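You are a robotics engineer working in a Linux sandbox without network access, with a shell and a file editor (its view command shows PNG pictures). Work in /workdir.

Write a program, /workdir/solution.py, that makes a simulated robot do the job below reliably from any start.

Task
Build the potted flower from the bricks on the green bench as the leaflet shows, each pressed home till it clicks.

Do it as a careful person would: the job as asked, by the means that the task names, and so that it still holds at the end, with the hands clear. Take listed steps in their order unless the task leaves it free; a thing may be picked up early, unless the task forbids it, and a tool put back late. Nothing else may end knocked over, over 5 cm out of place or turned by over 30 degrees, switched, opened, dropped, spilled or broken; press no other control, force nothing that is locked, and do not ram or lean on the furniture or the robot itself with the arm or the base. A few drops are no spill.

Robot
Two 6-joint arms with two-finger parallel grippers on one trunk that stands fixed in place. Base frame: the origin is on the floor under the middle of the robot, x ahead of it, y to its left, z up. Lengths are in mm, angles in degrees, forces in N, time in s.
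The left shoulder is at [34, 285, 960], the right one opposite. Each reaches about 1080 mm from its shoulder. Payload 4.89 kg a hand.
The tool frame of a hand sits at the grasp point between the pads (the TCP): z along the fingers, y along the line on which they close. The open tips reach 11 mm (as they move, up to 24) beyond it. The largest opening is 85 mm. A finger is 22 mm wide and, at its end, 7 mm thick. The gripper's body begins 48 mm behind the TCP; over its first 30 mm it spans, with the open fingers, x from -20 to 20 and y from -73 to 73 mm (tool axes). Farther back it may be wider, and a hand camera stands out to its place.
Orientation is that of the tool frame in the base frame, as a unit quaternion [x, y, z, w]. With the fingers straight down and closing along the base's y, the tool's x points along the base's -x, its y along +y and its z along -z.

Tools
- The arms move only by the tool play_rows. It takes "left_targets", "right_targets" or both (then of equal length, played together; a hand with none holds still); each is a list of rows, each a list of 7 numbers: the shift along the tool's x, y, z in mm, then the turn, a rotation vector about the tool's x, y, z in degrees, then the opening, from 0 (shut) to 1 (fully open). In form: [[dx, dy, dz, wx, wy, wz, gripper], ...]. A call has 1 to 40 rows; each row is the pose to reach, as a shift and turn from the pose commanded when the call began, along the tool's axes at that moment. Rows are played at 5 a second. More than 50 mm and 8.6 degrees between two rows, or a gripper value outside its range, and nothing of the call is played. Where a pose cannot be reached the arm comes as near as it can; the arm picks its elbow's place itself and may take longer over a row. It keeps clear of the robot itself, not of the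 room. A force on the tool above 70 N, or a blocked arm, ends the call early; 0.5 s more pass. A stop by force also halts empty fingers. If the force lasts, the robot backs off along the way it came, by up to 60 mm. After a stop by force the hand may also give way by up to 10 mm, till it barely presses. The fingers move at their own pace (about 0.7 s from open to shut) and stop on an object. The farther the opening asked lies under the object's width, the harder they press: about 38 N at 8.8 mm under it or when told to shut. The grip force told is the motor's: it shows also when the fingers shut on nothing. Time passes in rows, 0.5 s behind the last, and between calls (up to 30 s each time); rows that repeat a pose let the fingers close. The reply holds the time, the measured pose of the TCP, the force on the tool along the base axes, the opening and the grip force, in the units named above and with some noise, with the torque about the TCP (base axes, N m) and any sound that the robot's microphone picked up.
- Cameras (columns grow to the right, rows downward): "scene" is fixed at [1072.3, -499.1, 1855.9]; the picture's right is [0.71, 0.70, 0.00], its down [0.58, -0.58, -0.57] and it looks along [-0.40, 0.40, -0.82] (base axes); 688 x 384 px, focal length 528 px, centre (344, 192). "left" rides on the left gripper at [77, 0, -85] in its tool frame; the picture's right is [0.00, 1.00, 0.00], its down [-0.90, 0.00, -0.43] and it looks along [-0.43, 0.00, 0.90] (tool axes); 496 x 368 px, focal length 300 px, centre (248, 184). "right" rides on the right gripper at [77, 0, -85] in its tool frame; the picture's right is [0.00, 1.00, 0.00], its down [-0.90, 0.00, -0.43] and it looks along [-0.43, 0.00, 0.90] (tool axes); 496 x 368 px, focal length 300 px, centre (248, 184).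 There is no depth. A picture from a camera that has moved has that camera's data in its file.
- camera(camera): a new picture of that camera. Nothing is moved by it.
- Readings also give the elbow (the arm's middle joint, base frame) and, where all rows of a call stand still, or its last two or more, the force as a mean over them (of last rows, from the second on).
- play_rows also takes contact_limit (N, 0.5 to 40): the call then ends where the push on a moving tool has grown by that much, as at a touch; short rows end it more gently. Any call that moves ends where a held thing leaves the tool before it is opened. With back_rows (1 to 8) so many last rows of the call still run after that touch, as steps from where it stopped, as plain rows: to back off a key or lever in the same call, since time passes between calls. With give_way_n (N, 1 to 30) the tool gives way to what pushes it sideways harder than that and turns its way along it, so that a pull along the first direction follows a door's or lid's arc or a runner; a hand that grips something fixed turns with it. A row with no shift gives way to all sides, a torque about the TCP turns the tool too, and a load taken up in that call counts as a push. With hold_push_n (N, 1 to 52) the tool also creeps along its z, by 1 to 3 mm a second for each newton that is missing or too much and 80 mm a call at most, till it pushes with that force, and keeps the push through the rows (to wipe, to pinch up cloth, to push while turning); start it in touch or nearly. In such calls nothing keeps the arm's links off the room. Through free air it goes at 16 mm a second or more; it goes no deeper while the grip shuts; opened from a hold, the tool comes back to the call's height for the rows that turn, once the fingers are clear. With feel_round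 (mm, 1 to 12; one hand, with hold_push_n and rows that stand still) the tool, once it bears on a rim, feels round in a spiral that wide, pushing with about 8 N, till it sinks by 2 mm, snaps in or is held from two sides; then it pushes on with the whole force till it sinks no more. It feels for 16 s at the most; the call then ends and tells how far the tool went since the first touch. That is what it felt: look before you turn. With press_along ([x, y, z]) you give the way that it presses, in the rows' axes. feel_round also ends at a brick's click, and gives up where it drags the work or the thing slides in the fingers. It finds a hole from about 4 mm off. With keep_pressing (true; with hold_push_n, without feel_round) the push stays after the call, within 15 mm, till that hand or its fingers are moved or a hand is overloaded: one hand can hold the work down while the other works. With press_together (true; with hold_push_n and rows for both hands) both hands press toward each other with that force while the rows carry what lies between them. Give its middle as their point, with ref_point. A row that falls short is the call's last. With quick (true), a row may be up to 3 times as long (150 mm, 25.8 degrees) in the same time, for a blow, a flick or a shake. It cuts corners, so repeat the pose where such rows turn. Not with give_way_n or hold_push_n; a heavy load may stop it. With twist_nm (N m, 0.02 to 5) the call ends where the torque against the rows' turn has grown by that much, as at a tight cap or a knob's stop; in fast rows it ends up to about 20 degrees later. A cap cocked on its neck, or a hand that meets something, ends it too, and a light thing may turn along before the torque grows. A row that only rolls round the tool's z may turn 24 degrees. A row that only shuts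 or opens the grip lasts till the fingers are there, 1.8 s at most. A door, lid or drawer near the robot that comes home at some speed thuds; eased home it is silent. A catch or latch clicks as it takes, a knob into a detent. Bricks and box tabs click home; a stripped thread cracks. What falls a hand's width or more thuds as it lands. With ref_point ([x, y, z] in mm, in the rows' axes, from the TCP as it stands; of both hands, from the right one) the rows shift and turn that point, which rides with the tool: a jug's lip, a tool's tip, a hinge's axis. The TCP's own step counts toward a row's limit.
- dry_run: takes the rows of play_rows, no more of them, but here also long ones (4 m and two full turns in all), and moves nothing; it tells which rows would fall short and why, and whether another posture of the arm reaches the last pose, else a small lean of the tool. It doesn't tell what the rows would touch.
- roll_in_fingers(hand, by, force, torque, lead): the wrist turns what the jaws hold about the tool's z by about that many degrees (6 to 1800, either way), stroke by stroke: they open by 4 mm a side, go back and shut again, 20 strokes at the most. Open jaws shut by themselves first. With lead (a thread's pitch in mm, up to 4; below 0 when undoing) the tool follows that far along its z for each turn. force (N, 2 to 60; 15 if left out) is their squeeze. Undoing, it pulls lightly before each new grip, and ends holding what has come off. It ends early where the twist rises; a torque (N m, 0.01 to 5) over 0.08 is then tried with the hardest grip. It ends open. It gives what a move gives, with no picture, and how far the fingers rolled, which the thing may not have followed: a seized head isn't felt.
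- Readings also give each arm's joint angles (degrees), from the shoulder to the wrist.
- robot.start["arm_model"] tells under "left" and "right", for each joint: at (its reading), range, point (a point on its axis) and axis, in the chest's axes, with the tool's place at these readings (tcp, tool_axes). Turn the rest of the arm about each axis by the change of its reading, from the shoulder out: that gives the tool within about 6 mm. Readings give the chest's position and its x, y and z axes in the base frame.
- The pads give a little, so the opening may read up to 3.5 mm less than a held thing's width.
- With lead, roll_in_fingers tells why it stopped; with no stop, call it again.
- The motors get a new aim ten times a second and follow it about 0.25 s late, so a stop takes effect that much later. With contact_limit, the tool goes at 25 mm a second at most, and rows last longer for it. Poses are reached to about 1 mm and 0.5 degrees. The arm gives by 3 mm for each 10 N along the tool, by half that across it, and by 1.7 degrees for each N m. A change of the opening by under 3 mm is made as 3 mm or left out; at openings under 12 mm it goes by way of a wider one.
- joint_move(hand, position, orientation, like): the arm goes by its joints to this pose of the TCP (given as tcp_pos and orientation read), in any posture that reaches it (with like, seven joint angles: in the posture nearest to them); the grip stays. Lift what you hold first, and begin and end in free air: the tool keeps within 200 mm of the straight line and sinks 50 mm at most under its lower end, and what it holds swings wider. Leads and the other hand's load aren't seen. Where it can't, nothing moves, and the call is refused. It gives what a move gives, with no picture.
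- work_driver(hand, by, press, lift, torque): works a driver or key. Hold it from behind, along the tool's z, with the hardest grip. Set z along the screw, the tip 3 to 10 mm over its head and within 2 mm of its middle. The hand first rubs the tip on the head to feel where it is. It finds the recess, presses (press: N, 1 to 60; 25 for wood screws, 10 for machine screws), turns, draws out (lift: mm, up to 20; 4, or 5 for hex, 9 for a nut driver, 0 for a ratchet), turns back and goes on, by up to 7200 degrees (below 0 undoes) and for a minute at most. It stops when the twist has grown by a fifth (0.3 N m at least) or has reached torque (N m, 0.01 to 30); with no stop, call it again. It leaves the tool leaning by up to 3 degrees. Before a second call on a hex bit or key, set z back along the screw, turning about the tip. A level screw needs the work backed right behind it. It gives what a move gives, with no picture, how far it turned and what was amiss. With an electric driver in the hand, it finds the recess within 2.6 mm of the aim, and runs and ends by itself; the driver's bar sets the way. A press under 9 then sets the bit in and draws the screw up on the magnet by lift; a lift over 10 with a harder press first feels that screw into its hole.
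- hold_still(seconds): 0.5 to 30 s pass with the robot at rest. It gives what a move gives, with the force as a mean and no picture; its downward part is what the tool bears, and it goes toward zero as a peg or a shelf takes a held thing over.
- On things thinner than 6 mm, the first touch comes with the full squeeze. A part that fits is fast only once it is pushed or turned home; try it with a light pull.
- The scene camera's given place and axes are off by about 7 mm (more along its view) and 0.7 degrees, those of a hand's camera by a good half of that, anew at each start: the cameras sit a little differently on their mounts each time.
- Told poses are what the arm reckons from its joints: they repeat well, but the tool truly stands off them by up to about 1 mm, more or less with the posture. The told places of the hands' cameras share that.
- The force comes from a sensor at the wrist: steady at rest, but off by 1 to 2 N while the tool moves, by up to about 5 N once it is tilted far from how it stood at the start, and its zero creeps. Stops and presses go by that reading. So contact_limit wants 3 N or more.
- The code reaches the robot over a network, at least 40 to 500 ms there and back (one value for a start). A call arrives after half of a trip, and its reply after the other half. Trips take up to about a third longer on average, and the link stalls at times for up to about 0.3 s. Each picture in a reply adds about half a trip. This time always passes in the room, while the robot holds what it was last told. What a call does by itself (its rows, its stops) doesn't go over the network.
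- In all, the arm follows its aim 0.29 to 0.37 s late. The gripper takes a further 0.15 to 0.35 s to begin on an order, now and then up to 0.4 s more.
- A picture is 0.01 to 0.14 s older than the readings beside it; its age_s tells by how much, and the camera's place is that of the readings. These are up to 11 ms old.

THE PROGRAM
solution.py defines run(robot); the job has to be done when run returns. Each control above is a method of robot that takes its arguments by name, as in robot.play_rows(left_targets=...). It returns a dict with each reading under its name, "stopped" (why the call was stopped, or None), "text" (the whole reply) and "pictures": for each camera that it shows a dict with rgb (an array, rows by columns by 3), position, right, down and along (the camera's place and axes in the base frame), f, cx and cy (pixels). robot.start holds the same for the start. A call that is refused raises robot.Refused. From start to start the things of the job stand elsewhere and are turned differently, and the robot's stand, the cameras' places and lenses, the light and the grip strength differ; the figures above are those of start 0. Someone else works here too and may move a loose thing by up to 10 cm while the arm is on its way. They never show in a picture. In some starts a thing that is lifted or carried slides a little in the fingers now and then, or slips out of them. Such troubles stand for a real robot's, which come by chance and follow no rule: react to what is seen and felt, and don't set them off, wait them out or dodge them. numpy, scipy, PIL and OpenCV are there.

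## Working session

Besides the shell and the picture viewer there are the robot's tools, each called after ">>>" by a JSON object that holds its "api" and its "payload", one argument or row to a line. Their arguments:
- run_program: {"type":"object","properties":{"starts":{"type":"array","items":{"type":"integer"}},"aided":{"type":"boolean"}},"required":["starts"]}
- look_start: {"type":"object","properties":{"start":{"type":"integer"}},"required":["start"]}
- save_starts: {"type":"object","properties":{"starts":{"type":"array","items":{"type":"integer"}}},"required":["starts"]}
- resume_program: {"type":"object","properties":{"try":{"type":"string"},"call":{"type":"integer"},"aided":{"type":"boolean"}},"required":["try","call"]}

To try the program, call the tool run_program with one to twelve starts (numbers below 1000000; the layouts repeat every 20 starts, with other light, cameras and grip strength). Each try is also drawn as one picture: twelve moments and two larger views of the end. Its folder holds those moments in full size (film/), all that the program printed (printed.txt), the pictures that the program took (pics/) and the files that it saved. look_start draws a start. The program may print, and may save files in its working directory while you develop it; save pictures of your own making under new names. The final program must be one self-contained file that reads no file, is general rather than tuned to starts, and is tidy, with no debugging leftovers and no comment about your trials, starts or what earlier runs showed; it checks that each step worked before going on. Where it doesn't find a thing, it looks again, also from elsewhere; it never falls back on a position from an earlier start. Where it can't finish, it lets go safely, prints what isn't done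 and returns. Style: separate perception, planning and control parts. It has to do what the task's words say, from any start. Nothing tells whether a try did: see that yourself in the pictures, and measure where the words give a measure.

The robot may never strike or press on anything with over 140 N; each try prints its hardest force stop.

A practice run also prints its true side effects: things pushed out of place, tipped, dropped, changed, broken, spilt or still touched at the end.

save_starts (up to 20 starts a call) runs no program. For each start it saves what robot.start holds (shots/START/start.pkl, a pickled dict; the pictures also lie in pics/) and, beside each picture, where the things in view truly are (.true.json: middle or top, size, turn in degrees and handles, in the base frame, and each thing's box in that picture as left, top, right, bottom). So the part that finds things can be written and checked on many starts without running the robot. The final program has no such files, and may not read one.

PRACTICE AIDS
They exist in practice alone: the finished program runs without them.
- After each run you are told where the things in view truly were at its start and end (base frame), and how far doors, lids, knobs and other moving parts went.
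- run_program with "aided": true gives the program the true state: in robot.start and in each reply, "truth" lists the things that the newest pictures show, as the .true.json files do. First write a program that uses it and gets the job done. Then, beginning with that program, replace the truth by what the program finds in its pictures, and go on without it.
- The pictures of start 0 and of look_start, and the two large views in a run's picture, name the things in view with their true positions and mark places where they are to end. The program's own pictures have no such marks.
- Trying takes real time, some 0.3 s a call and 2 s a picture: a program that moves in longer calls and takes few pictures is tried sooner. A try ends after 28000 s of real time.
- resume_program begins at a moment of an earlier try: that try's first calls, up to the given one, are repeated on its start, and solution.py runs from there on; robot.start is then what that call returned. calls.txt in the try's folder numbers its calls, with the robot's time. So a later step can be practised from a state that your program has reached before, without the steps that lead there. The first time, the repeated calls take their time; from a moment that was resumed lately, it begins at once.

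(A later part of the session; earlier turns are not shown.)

>>> {"api": "run_program", "payload": {
  "starts": [44,46,48,50,51,52,54,55,57,58]
}}

```text
start 44: the program ran to its end; ended at 912 s after 428 calls; force stops 0; side effects: none; picture: runs/024_start44/film.png
truly, at the start (base frame, mm): blue base plate middle [501.0, 75.0, 745.0], turned 172.0 degrees; orange two-by-four brick middle [534.0, -38.0, 752.0], turned 165.0 degrees; orange two-by-four brick middle [316.0, -181.0, 752.0], turned -178.0 degrees; orange two-by-four brick middle [615.0, -143.0, 752.0], turned -5.0 degrees; orange two-by-four brick middle [333.0, -45.0, 752.0], turned -147.0 degrees; black two-by-four building plate middle [760.0, 84.0, 745.0], turned 151.0 degrees; black two-by-four building plate middle [628.0, 56.0, 745.0], turned 63.0 degrees; green two-by-two brick middle [636.0, -25.0, 752.0], turned 166.0 degrees; green two-by-six building plate middle [376.0, 61.0, 745.0], turned 62.0 degrees; green two-by-two brick middle [435.0, -29.0, 752.0], turned -151.0 degrees; red two-by-four brick middle [742.0, -16.0, 752.0], turned -123.0 degrees; yellow two-by-two brick middle [525.0, -145.0, 752.0], turned 55.0 degrees; red two-by-two brick middle [269.0, -109.0, 752.0], turned 9.0 degrees; red two-by-two brick middle [771.0, 186.0, 752.0], turned -109.0 degrees; red two-by-four brick middle [872.0, -1.0, 752.0], turned -9.0 degrees; white two-by-two building tile middle [880.0, 127.0, 743.0], turned -79.0 degrees
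truly, at the end (base frame, mm): blue base plate middle [499.0, 75.0, 745.0], turned 172.0 degrees; orange two-by-four brick middle [483.0, 77.0, 758.0], turned 82.0 degrees; orange two-by-four brick middle [501.0, 91.0, 777.0], turned 172.0 degrees; orange two-by-four brick middle [497.0, 59.0, 777.0], turned -8.0 degrees; orange two-by-four brick middle [515.0, 73.0, 758.0], turned -98.0 degrees; black two-by-four building plate middle [515.0, 73.0, 790.0], turned 82.0 degrees; black two-by-four building plate middle [483.0, 77.0, 790.0], turned 82.0 degrees; green two-by-two brick middle [499.0, 75.0, 803.0], turned 172.0 degrees; green two-by-six building plate middle [499.0, 75.0, 816.0], turned 82.0 degrees; green two-by-two brick middle [499.0, 75.0, 829.0], turned -98.0 degrees; red two-by-four brick middle [499.0, 75.0, 848.0], turned -98.0 degrees; yellow two-by-two brick middle [499.0, 75.0, 867.0], turned 82.0 degrees; red two-by-two brick middle [503.0, 107.0, 867.0], turned -8.0 degrees; red two-by-two brick middle [495.0, 44.0, 867.0], turned -98.0 degrees; red two-by-four brick middle [499.0, 75.0, 886.0], turned 82.0 degrees; white two-by-two building tile middle [499.0, 75.0, 897.0], turned -8.0 degrees
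truly, parts that move: kitchen scale tare button slides from 0 (shut) to 2 (open) mm: -0 at the start, -0 to -0 on the way, -0 at the end
427 The potted flower is built.
1 notes, 428 calls, 69 pics, cpu 58s, real 1561s, rss 211MB

start 46: the program ran to its end; ended at 863 s after 401 calls; force stops 0; side effects: none; picture: runs/024_start46/film.png
truly, at the start (base frame, mm): blue base plate middle [711.0, -85.0, 745.0], turned -171.0 degrees; orange two-by-four brick middle [909.0, 6.0, 752.0], turned -101.0 degrees; orange two-by-four brick middle [741.0, -216.0, 752.0], turned 170.0 degrees; orange two-by-four brick middle [554.0, -105.0, 752.0], turned -18.0 degrees; orange two-by-four brick middle [401.0, -93.0, 752.0], turned 154.0 degrees; black two-by-four building plate middle [532.0, -188.0, 745.0], turned 151.0 degrees; black two-by-four building plate middle [717.0, 40.0, 745.0], turned 80.0 degrees; green two-by-two brick middle [519.0, -14.0, 752.0], turned -5.0 degrees; green two-by-six building plate middle [668.0, 112.0, 745.0], turned -7.0 degrees; green two-by-two brick middle [923.0, 83.0, 752.0], turned -147.0 degrees; red two-by-four brick middle [1019.0, -176.0, 752.0], turned -95.0 degrees; yellow two-by-two brick middle [501.0, 87.0, 752.0], turned 130.0 degrees; red two-by-two brick middle [589.0, -36.0, 752.0], turned 95.0 degrees; red two-by-two brick middle [791.0, 74.0, 752.0], turned 13.0 degrees; red two-by-four brick middle [637.0, 43.0, 752.0], turned -18.0 degrees; white two-by-two building tile middle [810.0, -80.0, 743.0], turned 87.0 degrees
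truly, at the end (base frame, mm): blue base plate middle [716.0, -86.0, 745.0], turned -171.0 degrees; orange two-by-four brick middle [700.0, -89.0, 777.0], turned -81.0 degrees; orange two-by-four brick middle [718.0, -102.0, 758.0], turned -171.0 degrees; orange two-by-four brick middle [732.0, -84.0, 777.0], turned -81.0 degrees; orange two-by-four brick middle [713.0, -70.0, 758.0], turned -171.0 degrees; black two-by-four building plate middle [718.0, -102.0, 790.0], turned -171.0 degrees; black two-by-four building plate middle [713.0, -70.0, 790.0], turned -171.0 degrees; green two-by-two brick middle [716.0, -86.0, 829.0], turned -81.0 degrees; green two-by-six building plate middle [716.0, -86.0, 816.0], turned 9.0 degrees; green two-by-two brick middle [716.0, -86.0, 803.0], turned -171.0 degrees; red two-by-four brick middle [717.0, -86.0, 886.0], turned -171.0 degrees; yellow two-by-two brick middle [717.0, -86.0, 867.0], turned 99.0 degrees; red two-by-two brick middle [748.0, -81.0, 867.0], turned 99.0 degrees; red two-by-two brick middle [685.0, -91.0, 867.0], turned 9.0 degrees; red two-by-four brick middle [716.0, -86.0, 848.0], turned 9.0 degrees; white two-by-two building tile middle [717.0, -86.0, 897.0], turned 9.0 degrees
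49 Trouble: the orange 2x4 brick is not as it was.
399 The potted flower is built.
2 notes, 401 calls, 68 pics, cpu 65s, real 1386s, rss 211MB

start 48: the program ran to its end; ended at 1027 s after 502 calls; force stops 1, the hardest at 70 N; side effects: none; picture: runs/024_start48/film.png
truly, at the start (base frame, mm): blue base plate middle [516.0, -150.0, 745.0], turned -100.0 degrees; orange two-by-four brick middle [578.0, -38.0, 752.0], turned 175.0 degrees; orange two-by-four brick middle [270.0, 95.0, 752.0], turned -143.0 degrees; orange two-by-four brick middle [733.0, -22.0, 752.0], turned 135.0 degrees; orange two-by-four brick middle [253.0, -162.0, 752.0], turned 129.0 degrees; black two-by-four building plate middle [630.0, -126.0, 745.0], turned -3.0 degrees; black two-by-four building plate middle [289.0, -45.0, 745.0], turned 5.0 degrees; green two-by-two brick middle [454.0, 54.0, 752.0], turned 179.0 degrees; green two-by-six building plate middle [344.0, 60.0, 745.0], turned -94.0 degrees; green two-by-two brick middle [333.0, -114.0, 752.0], turned 42.0 degrees; red two-by-four brick middle [769.0, -119.0, 752.0], turned -141.0 degrees; yellow two-by-two brick middle [409.0, -54.0, 752.0], turned 172.0 degrees; red two-by-two brick middle [547.0, 66.0, 752.0], turned 24.0 degrees; red two-by-two brick middle [848.0, 22.0, 752.0], turned -100.0 degrees; red two-by-four brick middle [933.0, -30.0, 752.0], turned -150.0 degrees; white two-by-two building tile middle [648.0, -70.0, 743.0], turned 10.0 degrees
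truly, at the end (base frame, mm): blue base plate middle [514.0, -150.0, 745.0], turned -100.0 degrees; orange two-by-four brick middle [498.0, -147.0, 777.0], turned -100.0 degrees; orange two-by-four brick middle [511.0, -166.0, 758.0], turned 170.0 degrees; orange two-by-four brick middle [516.0, -134.0, 758.0], turned 170.0 degrees; orange two-by-four brick middle [529.0, -153.0, 777.0], turned 80.0 degrees; black two-by-four building plate middle [516.0, -134.0, 790.0], turned -10.0 degrees; black two-by-four building plate middle [511.0, -166.0, 790.0], turned -10.0 degrees; green two-by-two brick middle [514.0, -150.0, 829.0], turned 170.0 degrees; green two-by-six building plate middle [514.0, -150.0, 816.0], turned 170.0 degrees; green two-by-two brick middle [514.0, -150.0, 803.0], turned -10.0 degrees; red two-by-four brick middle [514.0, -150.0, 886.0], turned 170.0 degrees; yellow two-by-two brick middle [514.0, -150.0, 867.0], turned 170.0 degrees; red two-by-two brick middle [483.0, -145.0, 867.0], turned -10.0 degrees; red two-by-two brick middle [546.0, -156.0, 867.0], turned -100.0 degrees; red two-by-four brick middle [514.0, -150.0, 848.0], turned 170.0 degrees; white two-by-two building tile middle [514.0, -150.0, 897.0], turned -10.0 degrees
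79 Trouble: the red 2x2 brick is not as it was.
97 Trouble: the fingers did not close on the red 2x2 brick.
247 Trouble: the black 2x4 plate has slid in the fingers.
500 The potted flower is built.
5 notes, 502 calls, 93 pics, cpu 81s, real 1671s, rss 213MB

start 50: the program ran to its end; ended at 1032 s after 447 calls; force stops 0; side effects: none; picture: runs/024_start50/film.png
truly, at the start (base frame, mm): blue base plate middle [612.0, 130.0, 745.0], turned -1.0 degrees; orange two-by-four brick middle [856.0, -91.0, 752.0], turned -110.0 degrees; orange two-by-four brick middle [450.0, -69.0, 752.0], turned 90.0 degrees; orange two-by-four brick middle [913.0, 170.0, 752.0], turned -178.0 degrees; orange two-by-four brick middle [441.0, 143.0, 752.0], turned -78.0 degrees; black two-by-four building plate middle [734.0, -109.0, 745.0], turned -180.0 degrees; black two-by-four building plate middle [510.0, 54.0, 745.0], turned -102.0 degrees; green two-by-two brick middle [736.0, -42.0, 752.0], turned -152.0 degrees; green two-by-six building plate middle [597.0, -59.0, 745.0], turned 128.0 degrees; green two-by-two brick middle [1006.0, 4.0, 752.0], turned 148.0 degrees; red two-by-four brick middle [712.0, 60.0, 752.0], turned 137.0 degrees; yellow two-by-two brick middle [504.0, 142.0, 752.0], turned -18.0 degrees; red two-by-two brick middle [512.0, -37.0, 752.0], turned -112.0 degrees; red two-by-two brick middle [671.0, -7.0, 752.0], turned 88.0 degrees; red two-by-four brick middle [1001.0, -129.0, 752.0], turned -22.0 degrees; white two-by-two building tile middle [842.0, 148.0, 743.0], turned -178.0 degrees
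truly, at the end (base frame, mm): blue base plate middle [616.0, 133.0, 745.0], turned -1.0 degrees; orange two-by-four brick middle [600.0, 133.0, 758.0], turned -91.0 degrees; orange two-by-four brick middle [616.0, 149.0, 777.0], turned 179.0 degrees; orange two-by-four brick middle [632.0, 132.0, 758.0], turned -91.0 degrees; orange two-by-four brick middle [615.0, 117.0, 777.0], turned 179.0 degrees; black two-by-four building plate middle [632.0, 132.0, 790.0], turned -91.0 degrees; green two-by-two brick middle [616.0, 133.0, 803.0], turned 179.0 degrees; green two-by-six building plate middle [616.0, 133.0, 816.0], turned -92.0 degrees; green two-by-two brick middle [616.0, 133.0, 829.0], turned 178.0 degrees; red two-by-four brick middle [616.0, 133.0, 886.0], turned 88.0 degrees; yellow two-by-two brick middle [616.0, 133.0, 867.0], turned -1.0 degrees; red two-by-two brick middle [615.0, 101.0, 867.0], turned -92.0 degrees; red two-by-two brick middle [617.0, 165.0, 867.0], turned 179.0 degrees; red two-by-four brick middle [616.0, 133.0, 848.0], turned 88.0 degrees; white two-by-two building tile middle [616.0, 134.0, 897.0], turned -91.0 degrees
445 The potted flower is built.
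1 notes, 447 calls, 77 pics, cpu 78s, real 1580s, rss 202MB

start 51: the program ran to its end; ended at 740 s after 366 calls; force stops 0; side effects: none; picture: runs/024_start51/film.png
truly, at the start (base frame, mm): blue base plate middle [550.0, -438.0, 745.0], turned 37.0 degrees; orange two-by-four brick middle [680.0, -434.0, 752.0], turned 47.0 degrees; orange two-by-four brick middle [390.0, -439.0, 752.0], turned -102.0 degrees; orange two-by-four brick middle [901.0, -613.0, 752.0], turned 152.0 degrees; orange two-by-four brick middle [521.0, -97.0, 752.0], turned 14.0 degrees; black two-by-four building plate middle [766.0, -768.0, 745.0], turned 134.0 degrees; black two-by-four building plate middle [585.0, -297.0, 745.0], turned -56.0 degrees; green two-by-two brick middle [369.0, -349.0, 752.0], turned 136.0 degrees; green two-by-six building plate middle [469.0, -221.0, 745.0], turned -19.0 degrees; green two-by-two brick middle [674.0, -295.0, 752.0], turned -98.0 degrees; red two-by-four brick middle [446.0, -376.0, 752.0], turned 111.0 degrees; yellow two-by-two brick middle [502.0, -309.0, 752.0], turned -46.0 degrees; red two-by-two brick middle [377.0, -239.0, 752.0], turned -27.0 degrees; red two-by-two brick middle [798.0, -447.0, 752.0], turned -138.0 degrees; red two-by-four brick middle [737.0, -559.0, 752.0], turned -17.0 degrees; white two-by-two building tile middle [648.0, -367.0, 743.0], turned -58.0 degrees
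truly, at the end (base frame, mm): blue base plate middle [548.0, -437.0, 745.0], turned 39.0 degrees; orange two-by-four brick middle [560.0, -427.0, 777.0], turned 129.0 degrees; orange two-by-four brick middle [538.0, -424.0, 758.0], turned -141.0 degrees; orange two-by-four brick middle [558.0, -449.0, 758.0], turned -141.0 degrees; orange two-by-four brick middle [535.0, -447.0, 777.0], turned -51.0 degrees; black two-by-four building plate middle [538.0, -424.0, 790.0], turned 39.0 degrees; black two-by-four building plate middle [558.0, -449.0, 790.0], turned -141.0 degrees; green two-by-two brick middle [548.0, -437.0, 829.0], turned 129.0 degrees; green two-by-six building plate middle [548.0, -437.0, 816.0], turned 39.0 degrees; green two-by-two brick middle [548.0, -437.0, 803.0], turned -51.0 degrees; red two-by-four brick middle [548.0, -437.0, 886.0], turned -141.0 degrees; yellow two-by-two brick middle [548.0, -437.0, 867.0], turned -51.0 degrees; red two-by-two brick middle [523.0, -457.0, 867.0], turned -51.0 degrees; red two-by-two brick middle [573.0, -417.0, 867.0], turned -141.0 degrees; red two-by-four brick middle [548.0, -437.0, 848.0], turned 39.0 degrees; white two-by-two building tile middle [548.0, -437.0, 897.0], turned 129.0 degrees
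365 The potted flower is built.
1 notes, 366 calls, 62 pics, cpu 59s, real 1265s, rss 212MB

start 52: the program ran to its end; ended at 952 s after 477 calls; force stops 0; side effects: none; picture: runs/024_start52/film.png
truly, at the start (base frame, mm): blue base plate middle [500.0, 46.0, 745.0], turned -53.0 degrees; orange two-by-four brick middle [536.0, -98.0, 752.0], turned -160.0 degrees; orange two-by-four brick middle [348.0, 83.0, 752.0], turned -21.0 degrees; orange two-by-four brick middle [889.0, 171.0, 752.0], turned -100.0 degrees; orange two-by-four brick middle [319.0, 2.0, 752.0], turned -178.0 degrees; black two-by-four building plate middle [866.0, 62.0, 745.0], turned -57.0 degrees; black two-by-four building plate middle [574.0, 167.0, 745.0], turned 78.0 degrees; green two-by-two brick middle [394.0, -37.0, 752.0], turned -9.0 degrees; green two-by-six building plate middle [614.0, -69.0, 745.0], turned -95.0 degrees; green two-by-two brick middle [842.0, -156.0, 752.0], turned 75.0 degrees; red two-by-four brick middle [661.0, 64.0, 752.0], turned 36.0 degrees; yellow two-by-two brick middle [427.0, -127.0, 752.0], turned 34.0 degrees; red two-by-two brick middle [536.0, -155.0, 752.0], turned -178.0 degrees; red two-by-two brick middle [712.0, 155.0, 752.0], turned -85.0 degrees; red two-by-four brick middle [717.0, -122.0, 752.0], turned -154.0 degrees; white two-by-two building tile middle [799.0, 112.0, 743.0], turned 60.0 degrees
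truly, at the end (base frame, mm): blue base plate middle [501.0, 46.0, 745.0], turned -54.0 degrees; orange two-by-four brick middle [510.0, 33.0, 758.0], turned -144.0 degrees; orange two-by-four brick middle [514.0, 56.0, 777.0], turned -54.0 degrees; orange two-by-four brick middle [488.0, 37.0, 777.0], turned 127.0 degrees; black two-by-four building plate middle [510.0, 33.0, 790.0], turned 36.0 degrees; black two-by-four building plate middle [491.0, 59.0, 790.0], turned 37.0 degrees; green two-by-two brick middle [501.0, 46.0, 803.0], turned -54.0 degrees; green two-by-six building plate middle [501.0, 46.0, 816.0], turned -144.0 degrees; green two-by-two brick middle [501.0, 46.0, 829.0], turned 126.0 degrees; red two-by-four brick middle [501.0, 47.0, 886.0], turned 36.0 degrees; yellow two-by-two brick middle [501.0, 46.0, 867.0], turned 37.0 degrees; red two-by-two brick middle [475.0, 27.0, 867.0], turned -144.0 degrees; red two-by-two brick middle [527.0, 65.0, 867.0], turned -54.0 degrees; red two-by-four brick middle [501.0, 46.0, 848.0], turned -144.0 degrees; white two-by-two building tile middle [501.0, 47.0, 897.0], turned 36.0 degrees
476 The potted flower is built.
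1 notes, 477 calls, 89 pics, cpu 92s, real 1671s, rss 225MB

start 54: the program ran to its end; ended at 836 s after 380 calls; force stops 0; side effects: none; picture: runs/024_start54/film.png
truly, at the start (base frame, mm): blue base plate middle [566.0, -82.0, 745.0], turned 93.0 degrees; orange two-by-four brick middle [882.0, 76.0, 752.0], turned -176.0 degrees; orange two-by-four brick middle [412.0, -132.0, 752.0], turned 141.0 degrees; orange two-by-four brick middle [735.0, -199.0, 752.0], turned 14.0 degrees; orange two-by-four brick middle [504.0, -206.0, 752.0], turned 158.0 degrees; black two-by-four building plate middle [776.0, -76.0, 745.0], turned -17.0 degrees; black two-by-four building plate middle [316.0, -69.0, 745.0], turned 114.0 degrees; green two-by-two brick middle [341.0, -195.0, 752.0], turned 114.0 degrees; green two-by-six building plate middle [404.0, 14.0, 745.0], turned 4.0 degrees; green two-by-two brick middle [531.0, 49.0, 752.0], turned -64.0 degrees; red two-by-four brick middle [889.0, -103.0, 752.0], turned 103.0 degrees; yellow two-by-two brick middle [595.0, 39.0, 752.0], turned 5.0 degrees; red two-by-two brick middle [331.0, 81.0, 752.0], turned -106.0 degrees; red two-by-two brick middle [688.0, -62.0, 752.0], turned 54.0 degrees; red two-by-four brick middle [700.0, 39.0, 752.0], turned 111.0 degrees; white two-by-two building tile middle [838.0, -190.0, 743.0], turned -104.0 degrees
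truly, at the end (base frame, mm): blue base plate middle [566.0, -83.0, 745.0], turned 94.0 degrees; orange two-by-four brick middle [551.0, -84.0, 777.0], turned -86.0 degrees; orange two-by-four brick middle [565.0, -67.0, 758.0], turned -176.0 degrees; orange two-by-four brick middle [568.0, -99.0, 758.0], turned 4.0 degrees; black two-by-four building plate middle [565.0, -67.0, 790.0], turned 4.0 degrees; black two-by-four building plate middle [568.0, -99.0, 790.0], turned -176.0 degrees; green two-by-two brick middle [567.0, -83.0, 803.0], turned 94.0 degrees; green two-by-six building plate middle [567.0, -83.0, 816.0], turned 4.0 degrees; green two-by-two brick middle [567.0, -83.0, 829.0], turned -86.0 degrees; red two-by-four brick middle [567.0, -83.0, 886.0], turned 4.0 degrees; yellow two-by-two brick middle [567.0, -83.0, 867.0], turned 4.0 degrees; red two-by-two brick middle [535.0, -85.0, 867.0], turned -176.0 degrees; red two-by-two brick middle [599.0, -80.0, 867.0], turned 4.0 degrees; red two-by-four brick middle [567.0, -83.0, 848.0], turned 4.0 degrees; white two-by-two building tile middle [567.0, -83.0, 897.0], turned -86.0 degrees
379 The potted flower is built.
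1 notes, 380 calls, 59 pics, cpu 68s, real 1459s, rss 216MB

start 55: the program ran to its end; ended at 955 s after 512 calls; force stops 0; side effects: none; picture: runs/024_start55/film.png
truly, at the start (base frame, mm): blue base plate middle [604.0, -36.0, 745.0], turned 163.0 degrees; orange two-by-four brick middle [719.0, -208.0, 752.0], turned 10.0 degrees; orange two-by-four brick middle [434.0, -77.0, 752.0], turned 142.0 degrees; orange two-by-four brick middle [620.0, -189.0, 752.0], turned 133.0 degrees; orange two-by-four brick middle [328.0, -125.0, 752.0], turned 161.0 degrees; black two-by-four building plate middle [746.0, -48.0, 745.0], turned -22.0 degrees; black two-by-four building plate middle [537.0, -186.0, 745.0], turned 7.0 degrees; green two-by-two brick middle [460.0, 9.0, 752.0], turned -138.0 degrees; green two-by-six building plate middle [318.0, -3.0, 745.0], turned 71.0 degrees; green two-by-two brick middle [887.0, -164.0, 752.0], turned -142.0 degrees; red two-by-four brick middle [968.0, -130.0, 752.0], turned -45.0 degrees; yellow two-by-two brick middle [385.0, 27.0, 752.0], turned -178.0 degrees; red two-by-two brick middle [532.0, 73.0, 752.0], turned -146.0 degrees; red two-by-two brick middle [793.0, 105.0, 752.0], turned 130.0 degrees; red two-by-four brick middle [890.0, -15.0, 752.0], turned 100.0 degrees; white two-by-two building tile middle [758.0, -147.0, 743.0], turned -174.0 degrees
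truly, at the end (base frame, mm): blue base plate middle [602.0, -37.0, 745.0], turned 163.0 degrees; orange two-by-four brick middle [617.0, -42.0, 758.0], turned 73.0 degrees; orange two-by-four brick middle [597.0, -53.0, 777.0], turned -17.0 degrees; orange two-by-four brick middle [607.0, -22.0, 777.0], turned 163.0 degrees; black two-by-four building plate middle [617.0, -42.0, 790.0], turned -107.0 degrees; green two-by-two brick middle [602.0, -37.0, 803.0], turned -107.0 degrees; green two-by-six building plate middle [602.0, -37.0, 816.0], turned 73.0 degrees; green two-by-two brick middle [602.0, -37.0, 829.0], turned -107.0 degrees; red two-by-four brick middle [602.0, -37.0, 848.0], turned 73.0 degrees; yellow two-by-two brick middle [602.0, -37.0, 867.0], turned 163.0 degrees; red two-by-two brick middle [612.0, -7.0, 867.0], turned -107.0 degrees; red two-by-two brick middle [593.0, -68.0, 867.0], turned 163.0 degrees; red two-by-four brick middle [603.0, -37.0, 886.0], turned 73.0 degrees; white two-by-two building tile middle [603.0, -37.0, 897.0], turned -107.0 degrees
67 Trouble: the right arm was stopped in row 5 (right hand): the held thing left the tool.
68 The red 2x4 brick has slipped out of the fingers.
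146 Trouble: the orange 2x4 brick has slid in the fingers.
511 The potted flower is built.
4 notes, 512 calls, 94 pics, cpu 80s, real 1676s, rss 212MB

start 57: the program ran to its end; ended at 950 s after 447 calls; force stops 0; side effects: none; picture: runs/024_start57/film.png
truly, at the start (base frame, mm): blue base plate middle [629.0, -96.0, 745.0], turned 175.0 degrees; orange two-by-four brick middle [769.0, -136.0, 752.0], turned -33.0 degrees; orange two-by-four brick middle [523.0, -52.0, 752.0], turned 94.0 degrees; orange two-by-four brick middle [634.0, -208.0, 752.0], turned 167.0 degrees; orange two-by-four brick middle [367.0, -196.0, 752.0], turned -141.0 degrees; black two-by-four building plate middle [664.0, 26.0, 745.0], turned 107.0 degrees; black two-by-four building plate middle [476.0, -152.0, 745.0], turned -114.0 degrees; green two-by-two brick middle [339.0, 54.0, 752.0], turned 98.0 degrees; green two-by-six building plate middle [373.0, -32.0, 745.0], turned -41.0 degrees; green two-by-two brick middle [803.0, -204.0, 752.0], turned 104.0 degrees; red two-by-four brick middle [845.0, -34.0, 752.0], turned 168.0 degrees; yellow two-by-two brick middle [593.0, 120.0, 752.0], turned 5.0 degrees; red two-by-two brick middle [450.0, 112.0, 752.0], turned -87.0 degrees; red two-by-two brick middle [936.0, -127.0, 752.0], turned -53.0 degrees; red two-by-four brick middle [743.0, -52.0, 752.0], turned 103.0 degrees; white two-by-two building tile middle [522.0, 68.0, 743.0], turned -41.0 degrees
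truly, at the end (base frame, mm): blue base plate middle [632.0, -96.0, 745.0], turned 174.0 degrees; orange two-by-four brick middle [648.0, -98.0, 777.0], turned -96.0 degrees; orange two-by-four brick middle [634.0, -80.0, 758.0], turned 174.0 degrees; orange two-by-four brick middle [631.0, -112.0, 758.0], turned 174.0 degrees; black two-by-four building plate middle [631.0, -112.0, 790.0], turned 174.0 degrees; black two-by-four building plate middle [634.0, -80.0, 790.0], turned -6.0 degrees; green two-by-two brick middle [633.0, -96.0, 829.0], turned 84.0 degrees; green two-by-six building plate middle [633.0, -96.0, 816.0], turned 174.0 degrees; red two-by-four brick middle [633.0, -96.0, 848.0], turned 174.0 degrees; yellow two-by-two brick middle [633.0, -96.0, 867.0], turned -6.0 degrees; red two-by-two brick middle [665.0, -99.0, 867.0], turned 174.0 degrees; red two-by-two brick middle [601.0, -93.0, 867.0], turned -96.0 degrees; red two-by-four brick middle [633.0, -96.0, 886.0], turned -6.0 degrees; white two-by-two building tile middle [633.0, -96.0, 897.0], turned -96.0 degrees
446 The potted flower is built.
1 notes, 447 calls, 69 pics, cpu 71s, real 1533s, rss 212MB

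start 58: the program ran to its end; ended at 861 s after 462 calls; force stops 0; side effects: none; picture: runs/024_start58/film.png
truly, at the start (base frame, mm): blue base plate middle [676.0, -33.0, 745.0], turned 77.0 degrees; orange two-by-four brick middle [995.0, -62.0, 752.0], turned 111.0 degrees; orange two-by-four brick middle [387.0, -172.0, 752.0], turned -22.0 degrees; orange two-by-four brick middle [632.0, -158.0, 752.0], turned -9.0 degrees; orange two-by-four brick middle [355.0, 37.0, 752.0], turned -156.0 degrees; black two-by-four building plate middle [903.0, -25.0, 745.0], turned -105.0 degrees; black two-by-four building plate middle [555.0, -5.0, 745.0], turned 30.0 degrees; green two-by-two brick middle [553.0, -191.0, 752.0], turned -132.0 degrees; green two-by-six building plate middle [376.0, -80.0, 745.0], turned -175.0 degrees; green two-by-two brick middle [769.0, -176.0, 752.0], turned 175.0 degrees; red two-by-four brick middle [920.0, -153.0, 752.0], turned 21.0 degrees; yellow two-by-two brick middle [630.0, 114.0, 752.0], turned 57.0 degrees; red two-by-two brick middle [464.0, -100.0, 752.0], turned 17.0 degrees; red two-by-two brick middle [567.0, -98.0, 752.0], turned 11.0 degrees; red two-by-four brick middle [804.0, 35.0, 752.0], turned -135.0 degrees; white two-by-two building tile middle [785.0, -100.0, 743.0], turned -157.0 degrees
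truly, at the end (base frame, mm): blue base plate middle [677.0, -31.0, 745.0], turned 76.0 degrees; orange two-by-four brick middle [681.0, -15.0, 758.0], turned 166.0 degrees; orange two-by-four brick middle [692.0, -35.0, 777.0], turned -104.0 degrees; orange two-by-four brick middle [673.0, -46.0, 758.0], turned 166.0 degrees; black two-by-four building plate middle [673.0, -46.0, 790.0], turned -14.0 degrees; black two-by-four building plate middle [681.0, -15.0, 790.0], turned -14.0 degrees; green two-by-six building plate middle [677.0, -31.0, 816.0], turned 166.0 degrees; red two-by-four brick middle [677.0, -31.0, 848.0], turned -14.0 degrees; yellow two-by-two brick middle [677.0, -30.0, 867.0], turned 76.0 degrees; red two-by-two brick middle [708.0, -38.0, 867.0], turned -14.0 degrees; red two-by-four brick middle [677.0, -30.0, 886.0], turned -14.0 degrees; white two-by-two building tile middle [677.0, -30.0, 897.0], turned 166.0 degrees
461 The potted flower is built.
1 notes, 462 calls, 87 pics, cpu 73s, real 1421s, rss 220MB
```

```bash
cd /workdir; python3 dev/audit.py 024; grep -n "stopped\|force" runs/024_start48/calls.txt | head; sed -n 1,60p runs/024_start48/log.txt
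```

```text
024_start44 lat -5 -8 -4 -4 -6 -2 -2 -4 -1 -1 0 -2 -1 -1 0 tilt  [] noclick 0 tips 0 slid 0 moves 3  
024_start46 lat -4 -4 -5 -6 -6 -4 -5 -1 -1 0 -1 -3 1 -3 -1 tilt  [] noclick 0 tips 0 slid 0 moves 4  
024_start48 lat -4 -1 -3 -3 -4 -3 -3 -3 -3 -1 -2 -3 -1 -1 0 -2 -1 -3 0 tilt  [] noclick 4 tips 0 slid 0 moves 5  
024_start50 lat -4 -4 -4 -4 -7 -5 -1 -3 -3 -2 -2 -1 0 -3 -1 tilt  [] noclick 0 tips 0 slid 0 moves 5  
024_start51 lat -4 -5 -4 -5 -3 -5 -2 -1 -1 -2 -2 -2 2 -3 -2 tilt  [] noclick 0 tips 0 slid 0 moves 0  
024_start52 lat -4 -2 -3 -5 -2 -5 -2 -3 -3 -4 -2 -2 -1 -2 -1 -1 -1 tilt  [] noclick 2 tips 0 slid 0 moves 3  
024_start54 lat -3 -3 -2 -2 -5 -1 -4 -3 -2 -2 -3 -2 -1 -3 -3 -2 tilt  [] noclick 1 tips 0 slid 0 moves 1  
024_start55 lat -1 -5 -2 -6 -6 0 -4 -4 -5 -1 -3 -1 -6 -4 -5 -2 -2 -3 -3 -2 0 0 -3 -1 tilt  [] noclick 2 tips 7 slid 3 moves 3  
024_start57 lat -5 -4 -5 -3 -2 -4 -4 -4 0 -4 -4 -4 -2 -1 -1 -3 -2 -2 0 -1 -1 tilt  [] noclick 0 tips 6 slid 2 moves 2  
024_start58 lat -2 -6 -6 -6 -7 -4 -4 -4 -3 -2 -2 0 0 -3 1 2 2 -3 -1 tilt  [] noclick 4 tips 0 slid 0 moves 2  
25    bench [ 420. -135.  740.] [739.6]
28    bench [495. -45. 740.] [739.6 739.6]
47 Moving the orange 2x4 brick to where it is easier to take.
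47    1.0 right (15, 0, 0, 0) [ 251. -162.  749.] [0. 0. 1.] [272.  18. 763.] [51. 15.]
59 Moving the red 2x4 brick to where it is easier to take.
59    1.0 right (15, 0, 0, 0) [932. -29. 749.] [0. 0. 1.] [850. -63. 769.] [-149.   15.]
72 Moving the yellow 2x2 brick to where it is easier to take.
72    5.0 right (-45, 12, 0, 0) [1106. -301.  749.] [ 0. -0.  1.] [ 886. -169.  765.] [ 17. -45.]
74 Trouble: the yellow 2x2 brick is not as it was.
76 Moving the red 2x2 brick to where it is easier to take.
76    5.1 right (15, 0, 0, 0) [547.  66. 749.] [0. 0. 1.] [542.  40. 769.] [-66.  15.]
79 Trouble: the red 2x2 brick is not as it was.
90 Moving the red 2x2 brick to where it is easier to take.
90    5.1 right (-15, 0, 0, 0) [547.  66. 749.] [0. 0. 1.] [542.  40. 769.] [-246.  -15.]
97 Trouble: the fingers did not close on the red 2x2 brick.
114    touch [ 0.3 -0.3  3.2]
114    first 3.2
119    end -0.1 [-0.3]
122    confirm True [0.96 0.83 1.   0.94] 1.0
122 Step 2: the orange 2x4 brick is pressed home.
135    touch [-0.2  0.3  6.6]
135    first 6.6
140    end 4.7 []
145    end 2.1 []
148    stick [0.85 0.76 0.26]
150    stick [0.86 0.84 0.18]
157    touch [-0.2 -0.1  3.4]
157    first 3.4
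162    end -0.1 [-0.2]
165    confirm True [0.96 1.   1.   0.97] 0.7
165 Step 2: the orange 2x4 brick is pressed home.
178    touch [ 0.1 -0.   4.1]
178    first 4.1
183    end 0.8 [0.6]
186    confirm True [0.91 0.83 1.   0.95] 0.7
186 Step 3: the orange 2x4 brick is pressed home.
200    touch [0.6 0.3 3.5]
203    touch [ 0.5 -0.3  3.6]
206    touch [-0.1  0.3  3.5]
206    first 3.5
211    end -1.6 [-1.9]
214    confirm True [0.95 1.   1.   0.95] 0.5
214 Step 3: the orange 2x4 brick is pressed home.
229    touch [0.7 0.2 3.5]
232    touch [ 0.4 -0.1  3.5]
232    first 3.5
237    end -4.4 []
242    end -4.6 []
245    stick [0.78 0.7  0.32]
247    stick [0.7  0.69 0.22]
247 Trouble: the black 2x4 plate has slid in the fingers.
252    stick [0.76 0.78 0.29]
254    stick [0.78 0.79 0.26]
277    touch [-0.1  0.   2.8]
277    first 2.8
282    end -2.9 [-3.2]
285    confirm True [0.83 1.   1.   0.86] -0.4
285 Step 4: the black 2x4 plate is pressed home.
299    touch [ 0.1 -0.1  3. ]
299    first 3.0
```

View /workdir/runs/024_start58/film.png

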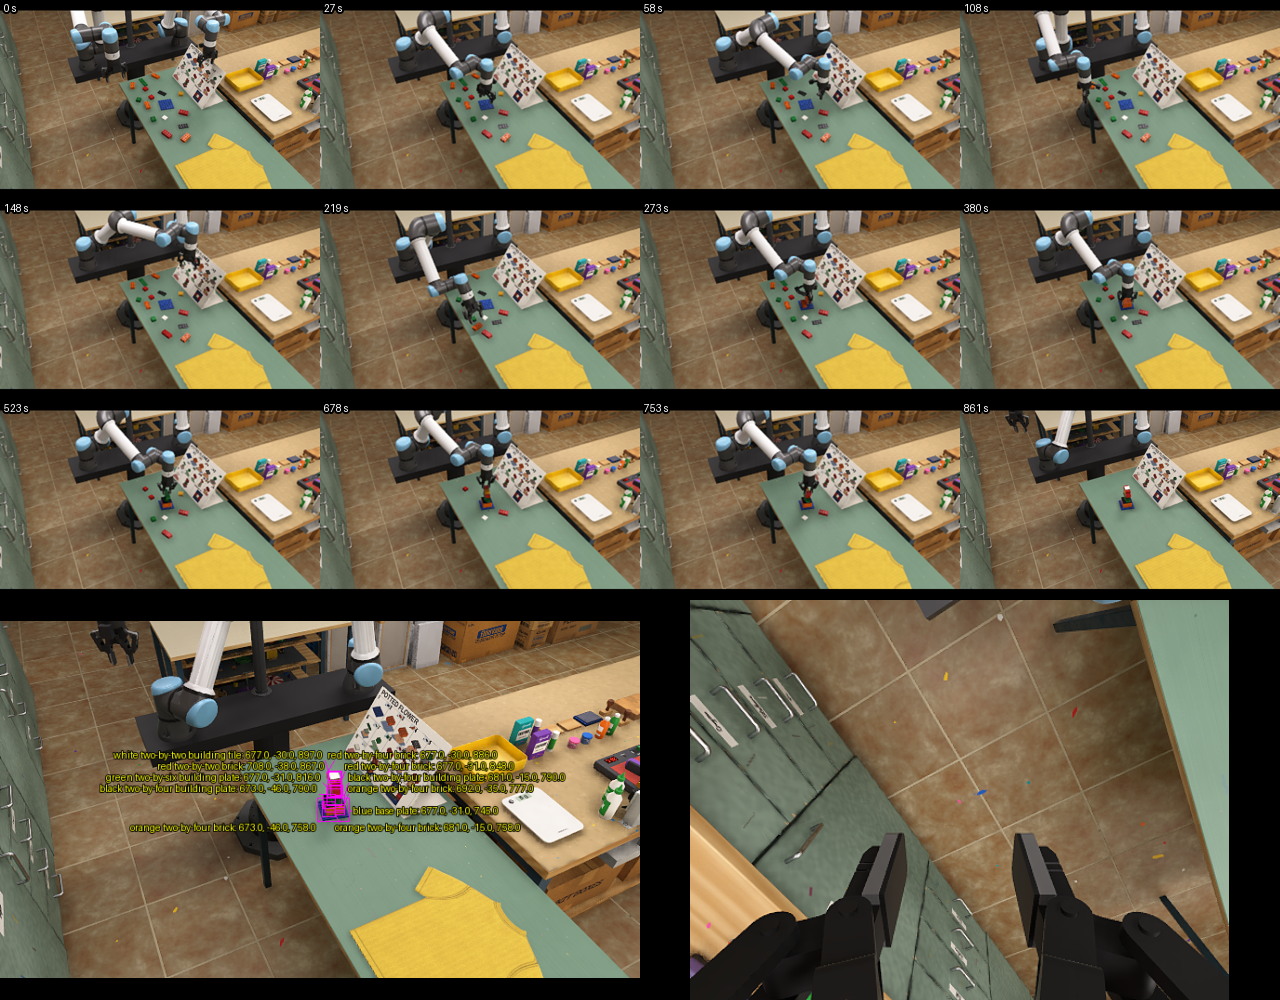

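```bash
cd /workdir && cat dev/log.py; python3 dev/log.py 024_start48 70 112
```

```text
import sys,pickle,glob,numpy as np
from scipy.spatial.transform import Rotation as R
np.set_printoptions(suppress=True,precision=2,linewidth=200)
def load(run):
    f=open(sorted(glob.glob(f'/workdir/runs/{run}*/calls.pkl'),key=len)[0] if not run.startswith('/') else run,'rb'); s=pickle.load(f)
    if 'calls' in s: return s
    calls=[]
    try:
        while True: calls.append(pickle.load(f))
    except (EOFError,pickle.UnpicklingError): pass
    return dict(start=s,calls=calls)
def yt(q):
    M=R.from_quat(q).as_matrix(); return round(np.degrees(np.arctan2(M[1,1],M[0,1]))-90),round(np.degrees(np.arctan2(M[2,0],-M[2,2])))
def line(i,c):
    n,kw,r=c
    if 'refused' in r: return f'{i} {n} REFUSED {r["refused"][:200]}'
    if n=='camera': return f'{i} camera {kw["camera"]}'
    side='left' if 'left_targets' in kw or kw.get('hand')=='left' else 'right'
    rows=kw.get(side+'_targets',[[0]*7])
    o={k:v for k,v in kw.items() if 'targets' not in k}
    if side+'_tcp_pos' not in r: return f'{i} {n} {r.get("text")[:300]}'
    return f"{i} t{r['time_s']:.0f} {n[:4]} {side[0]} n{len(rows)} g{rows[-1][6]*85:.0f} {o or ''} p{np.array(r[side+'_tcp_pos'])} {yt(r[side+'_orientation'])} F{np.array(r[side+'_contact_force'])} w{r[side+'_width']} {r.get('heard') or ''} {(r['stopped'] or '')[:70]}"
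if __name__=='__main__':
    L=load(sys.argv[1]); a=int(sys.argv[2]) if len(sys.argv)>2 else 0; b=int(sys.argv[3]) if len(sys.argv)>3 else 10**6
    for i,c in enumerate(L['calls']):
        if a<=i<b: print(line(i,c))
70 t193 play r n6 g44  p[850.3 -62.7 823.8] (-149, 15) F[-0.9 -0.3 -0.8] w43.5  
71 camera right
72 t201 play r n28 g50  p[1091.9 -298.   820. ] (-19, -45) F[-2.6 -1.  -0.1] w50.9  
73 camera right
74 t203 hold r n1 g0 {'seconds': 1.0} p[1092.  -298.1  819.8] (-19, -45) F[-2.2 -0.5  0.1] w50.6  
75 t205 play r n5 g50  p[1091.4 -297.9  849.8] (-19, -45) F[-2.1 -0.2 -0.5] w50.9  
76 t210 play r n20 g44  p[548.9  60.8 819.5] (-66, 15) F[ 0.  -0.4 -0.7] w44.8  
77 t212 play r n3 g44  p[548.7  60.6 823.6] (-66, 15) F[-0.2 -0.3 -0.4] w44.8  
78 camera right
79 t214 hold r n1 g0 {'seconds': 1.0} p[548.7  60.6 823.6] (-66, 15) F[-0.4  0.2 -0.9] w44.8  
80 t216 play r n5 g44  p[548.8  61.4 854. ] (-66, 15) F[-0.8 -0.2 -1.5] w44.8  
81 t219 play r n8 g85  p[ 525.1  119.9 1019. ] (-41, 0) F[-0.2 -0.4 -0.6] w84.8  
82 camera right
83 t223 play r n8 g85  p[567.   49.  851.3] (-40, -1) F[-0.4  0.3  0.1] w84.8  
84 camera right
85 t229 play r n24 g85  p[564.   51.4 851.6] (-245, -22) F[ 0.  -0.4 -1.3] w84.8  
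86 t232 play r n6 g85  p[563.8  50.8 851.5] (-220, -25) F[ 0.   0.4 -1.8] w84.8  
87 camera right
88 t236 play r n14 g85  p[536.5  44.7 850.4] (60, -25) F[-1.  -0.7 -1.1] w84.8  
89 camera right
90 t242 play r n11 g44  p[548.7  60.6 823.3] (-246, -15) F[-0.4 -0.5 -0.7] w44.8  
91 camera right
92 t244 play r n5 g44  p[548.8  61.4 792.7] (-246, -15) F[ 0.   0.3 -0.6] w44.8  
93 t246 play r n3 g44  p[549.5  60.1 792.6] (-246, -15) F[-0.3  0.5 -0.6] w44.8  
94 t248 play r n9 g44 {'contact_limit': 5.0} p[548.3  60.8 769.3] (-246, -15) F[ 0.1  0.4 -1. ] w44.8  
95 t250 play r n3 g0  p[548.5  60.7 769.2] (-246, -15) F[ 0.1  0.3 -0.9] w0.0  
96 t253 play r n3 g44  p[548.5  60.7 769.2] (-246, -15) F[ 0.2  0.3 -0.9] w44.2  
97 t254 hold r n1 g0 {'seconds': 1.0} p[548.5  60.7 769.2] (-246, -15) F[ 0.1 -0.1 -1.3] w44.2  
98 t256 play r n5 g44  p[548.1  60.7 798.9] (-246, -15) F[-0.4  0.2 -1.2] w44.2  
99 t259 play r n10 g85  p[ 450.1   44.1 1020.2] (80, 0) F[-0.2  0.3 -0.8] w84.8  
100 camera right
101 t263 play r n10 g44  p[269.6  95.6 825.1] (37, 0) F[ 0.2 -0.1 -0.6] w44.8  
102 camera right
103 t266 play r n5 g44  p[270.3  94.3 793.2] (37, 0) F[-0.3  0.2  0. ] w44.8  
104 t268 play r n3 g44  p[270.1  96.1 794.5] (36, 0) F[ 0.1 -0.3 -0.6] w44.8  
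105 t271 play r n10 g44 {'contact_limit': 5.0} p[270.1  94.8 769.6] (37, 0) F[-0.2  0.   0.3] w44.8  
106 t273 play r n3 g0  p[270.1  94.7 769.6] (37, 0) F[ 0.  -0.1  0.3] w31.7  
107 t275 play r n5 g0  p[270.   94.8 799.8] (37, 0) F[-0.4  0.3 -1.3] w31.7  
108 t278 play r n12 g0  p[ 514.7 -165.8  805.5] (-10, 0) F[-0.5  0.4 -0.5] w31.7  
109 camera right
110 t280 play r n3 g0  p[ 513.6 -165.1  805.6] (-10, 0) F[-0.5  0.2 -0.5] w31.7  
111 t283 play r n9 g0 {'contact_limit': 5.0} p[ 513.5 -165.9  781.5] (-10, 0) F[-0.9  0.4  0. ] w31.7  
```

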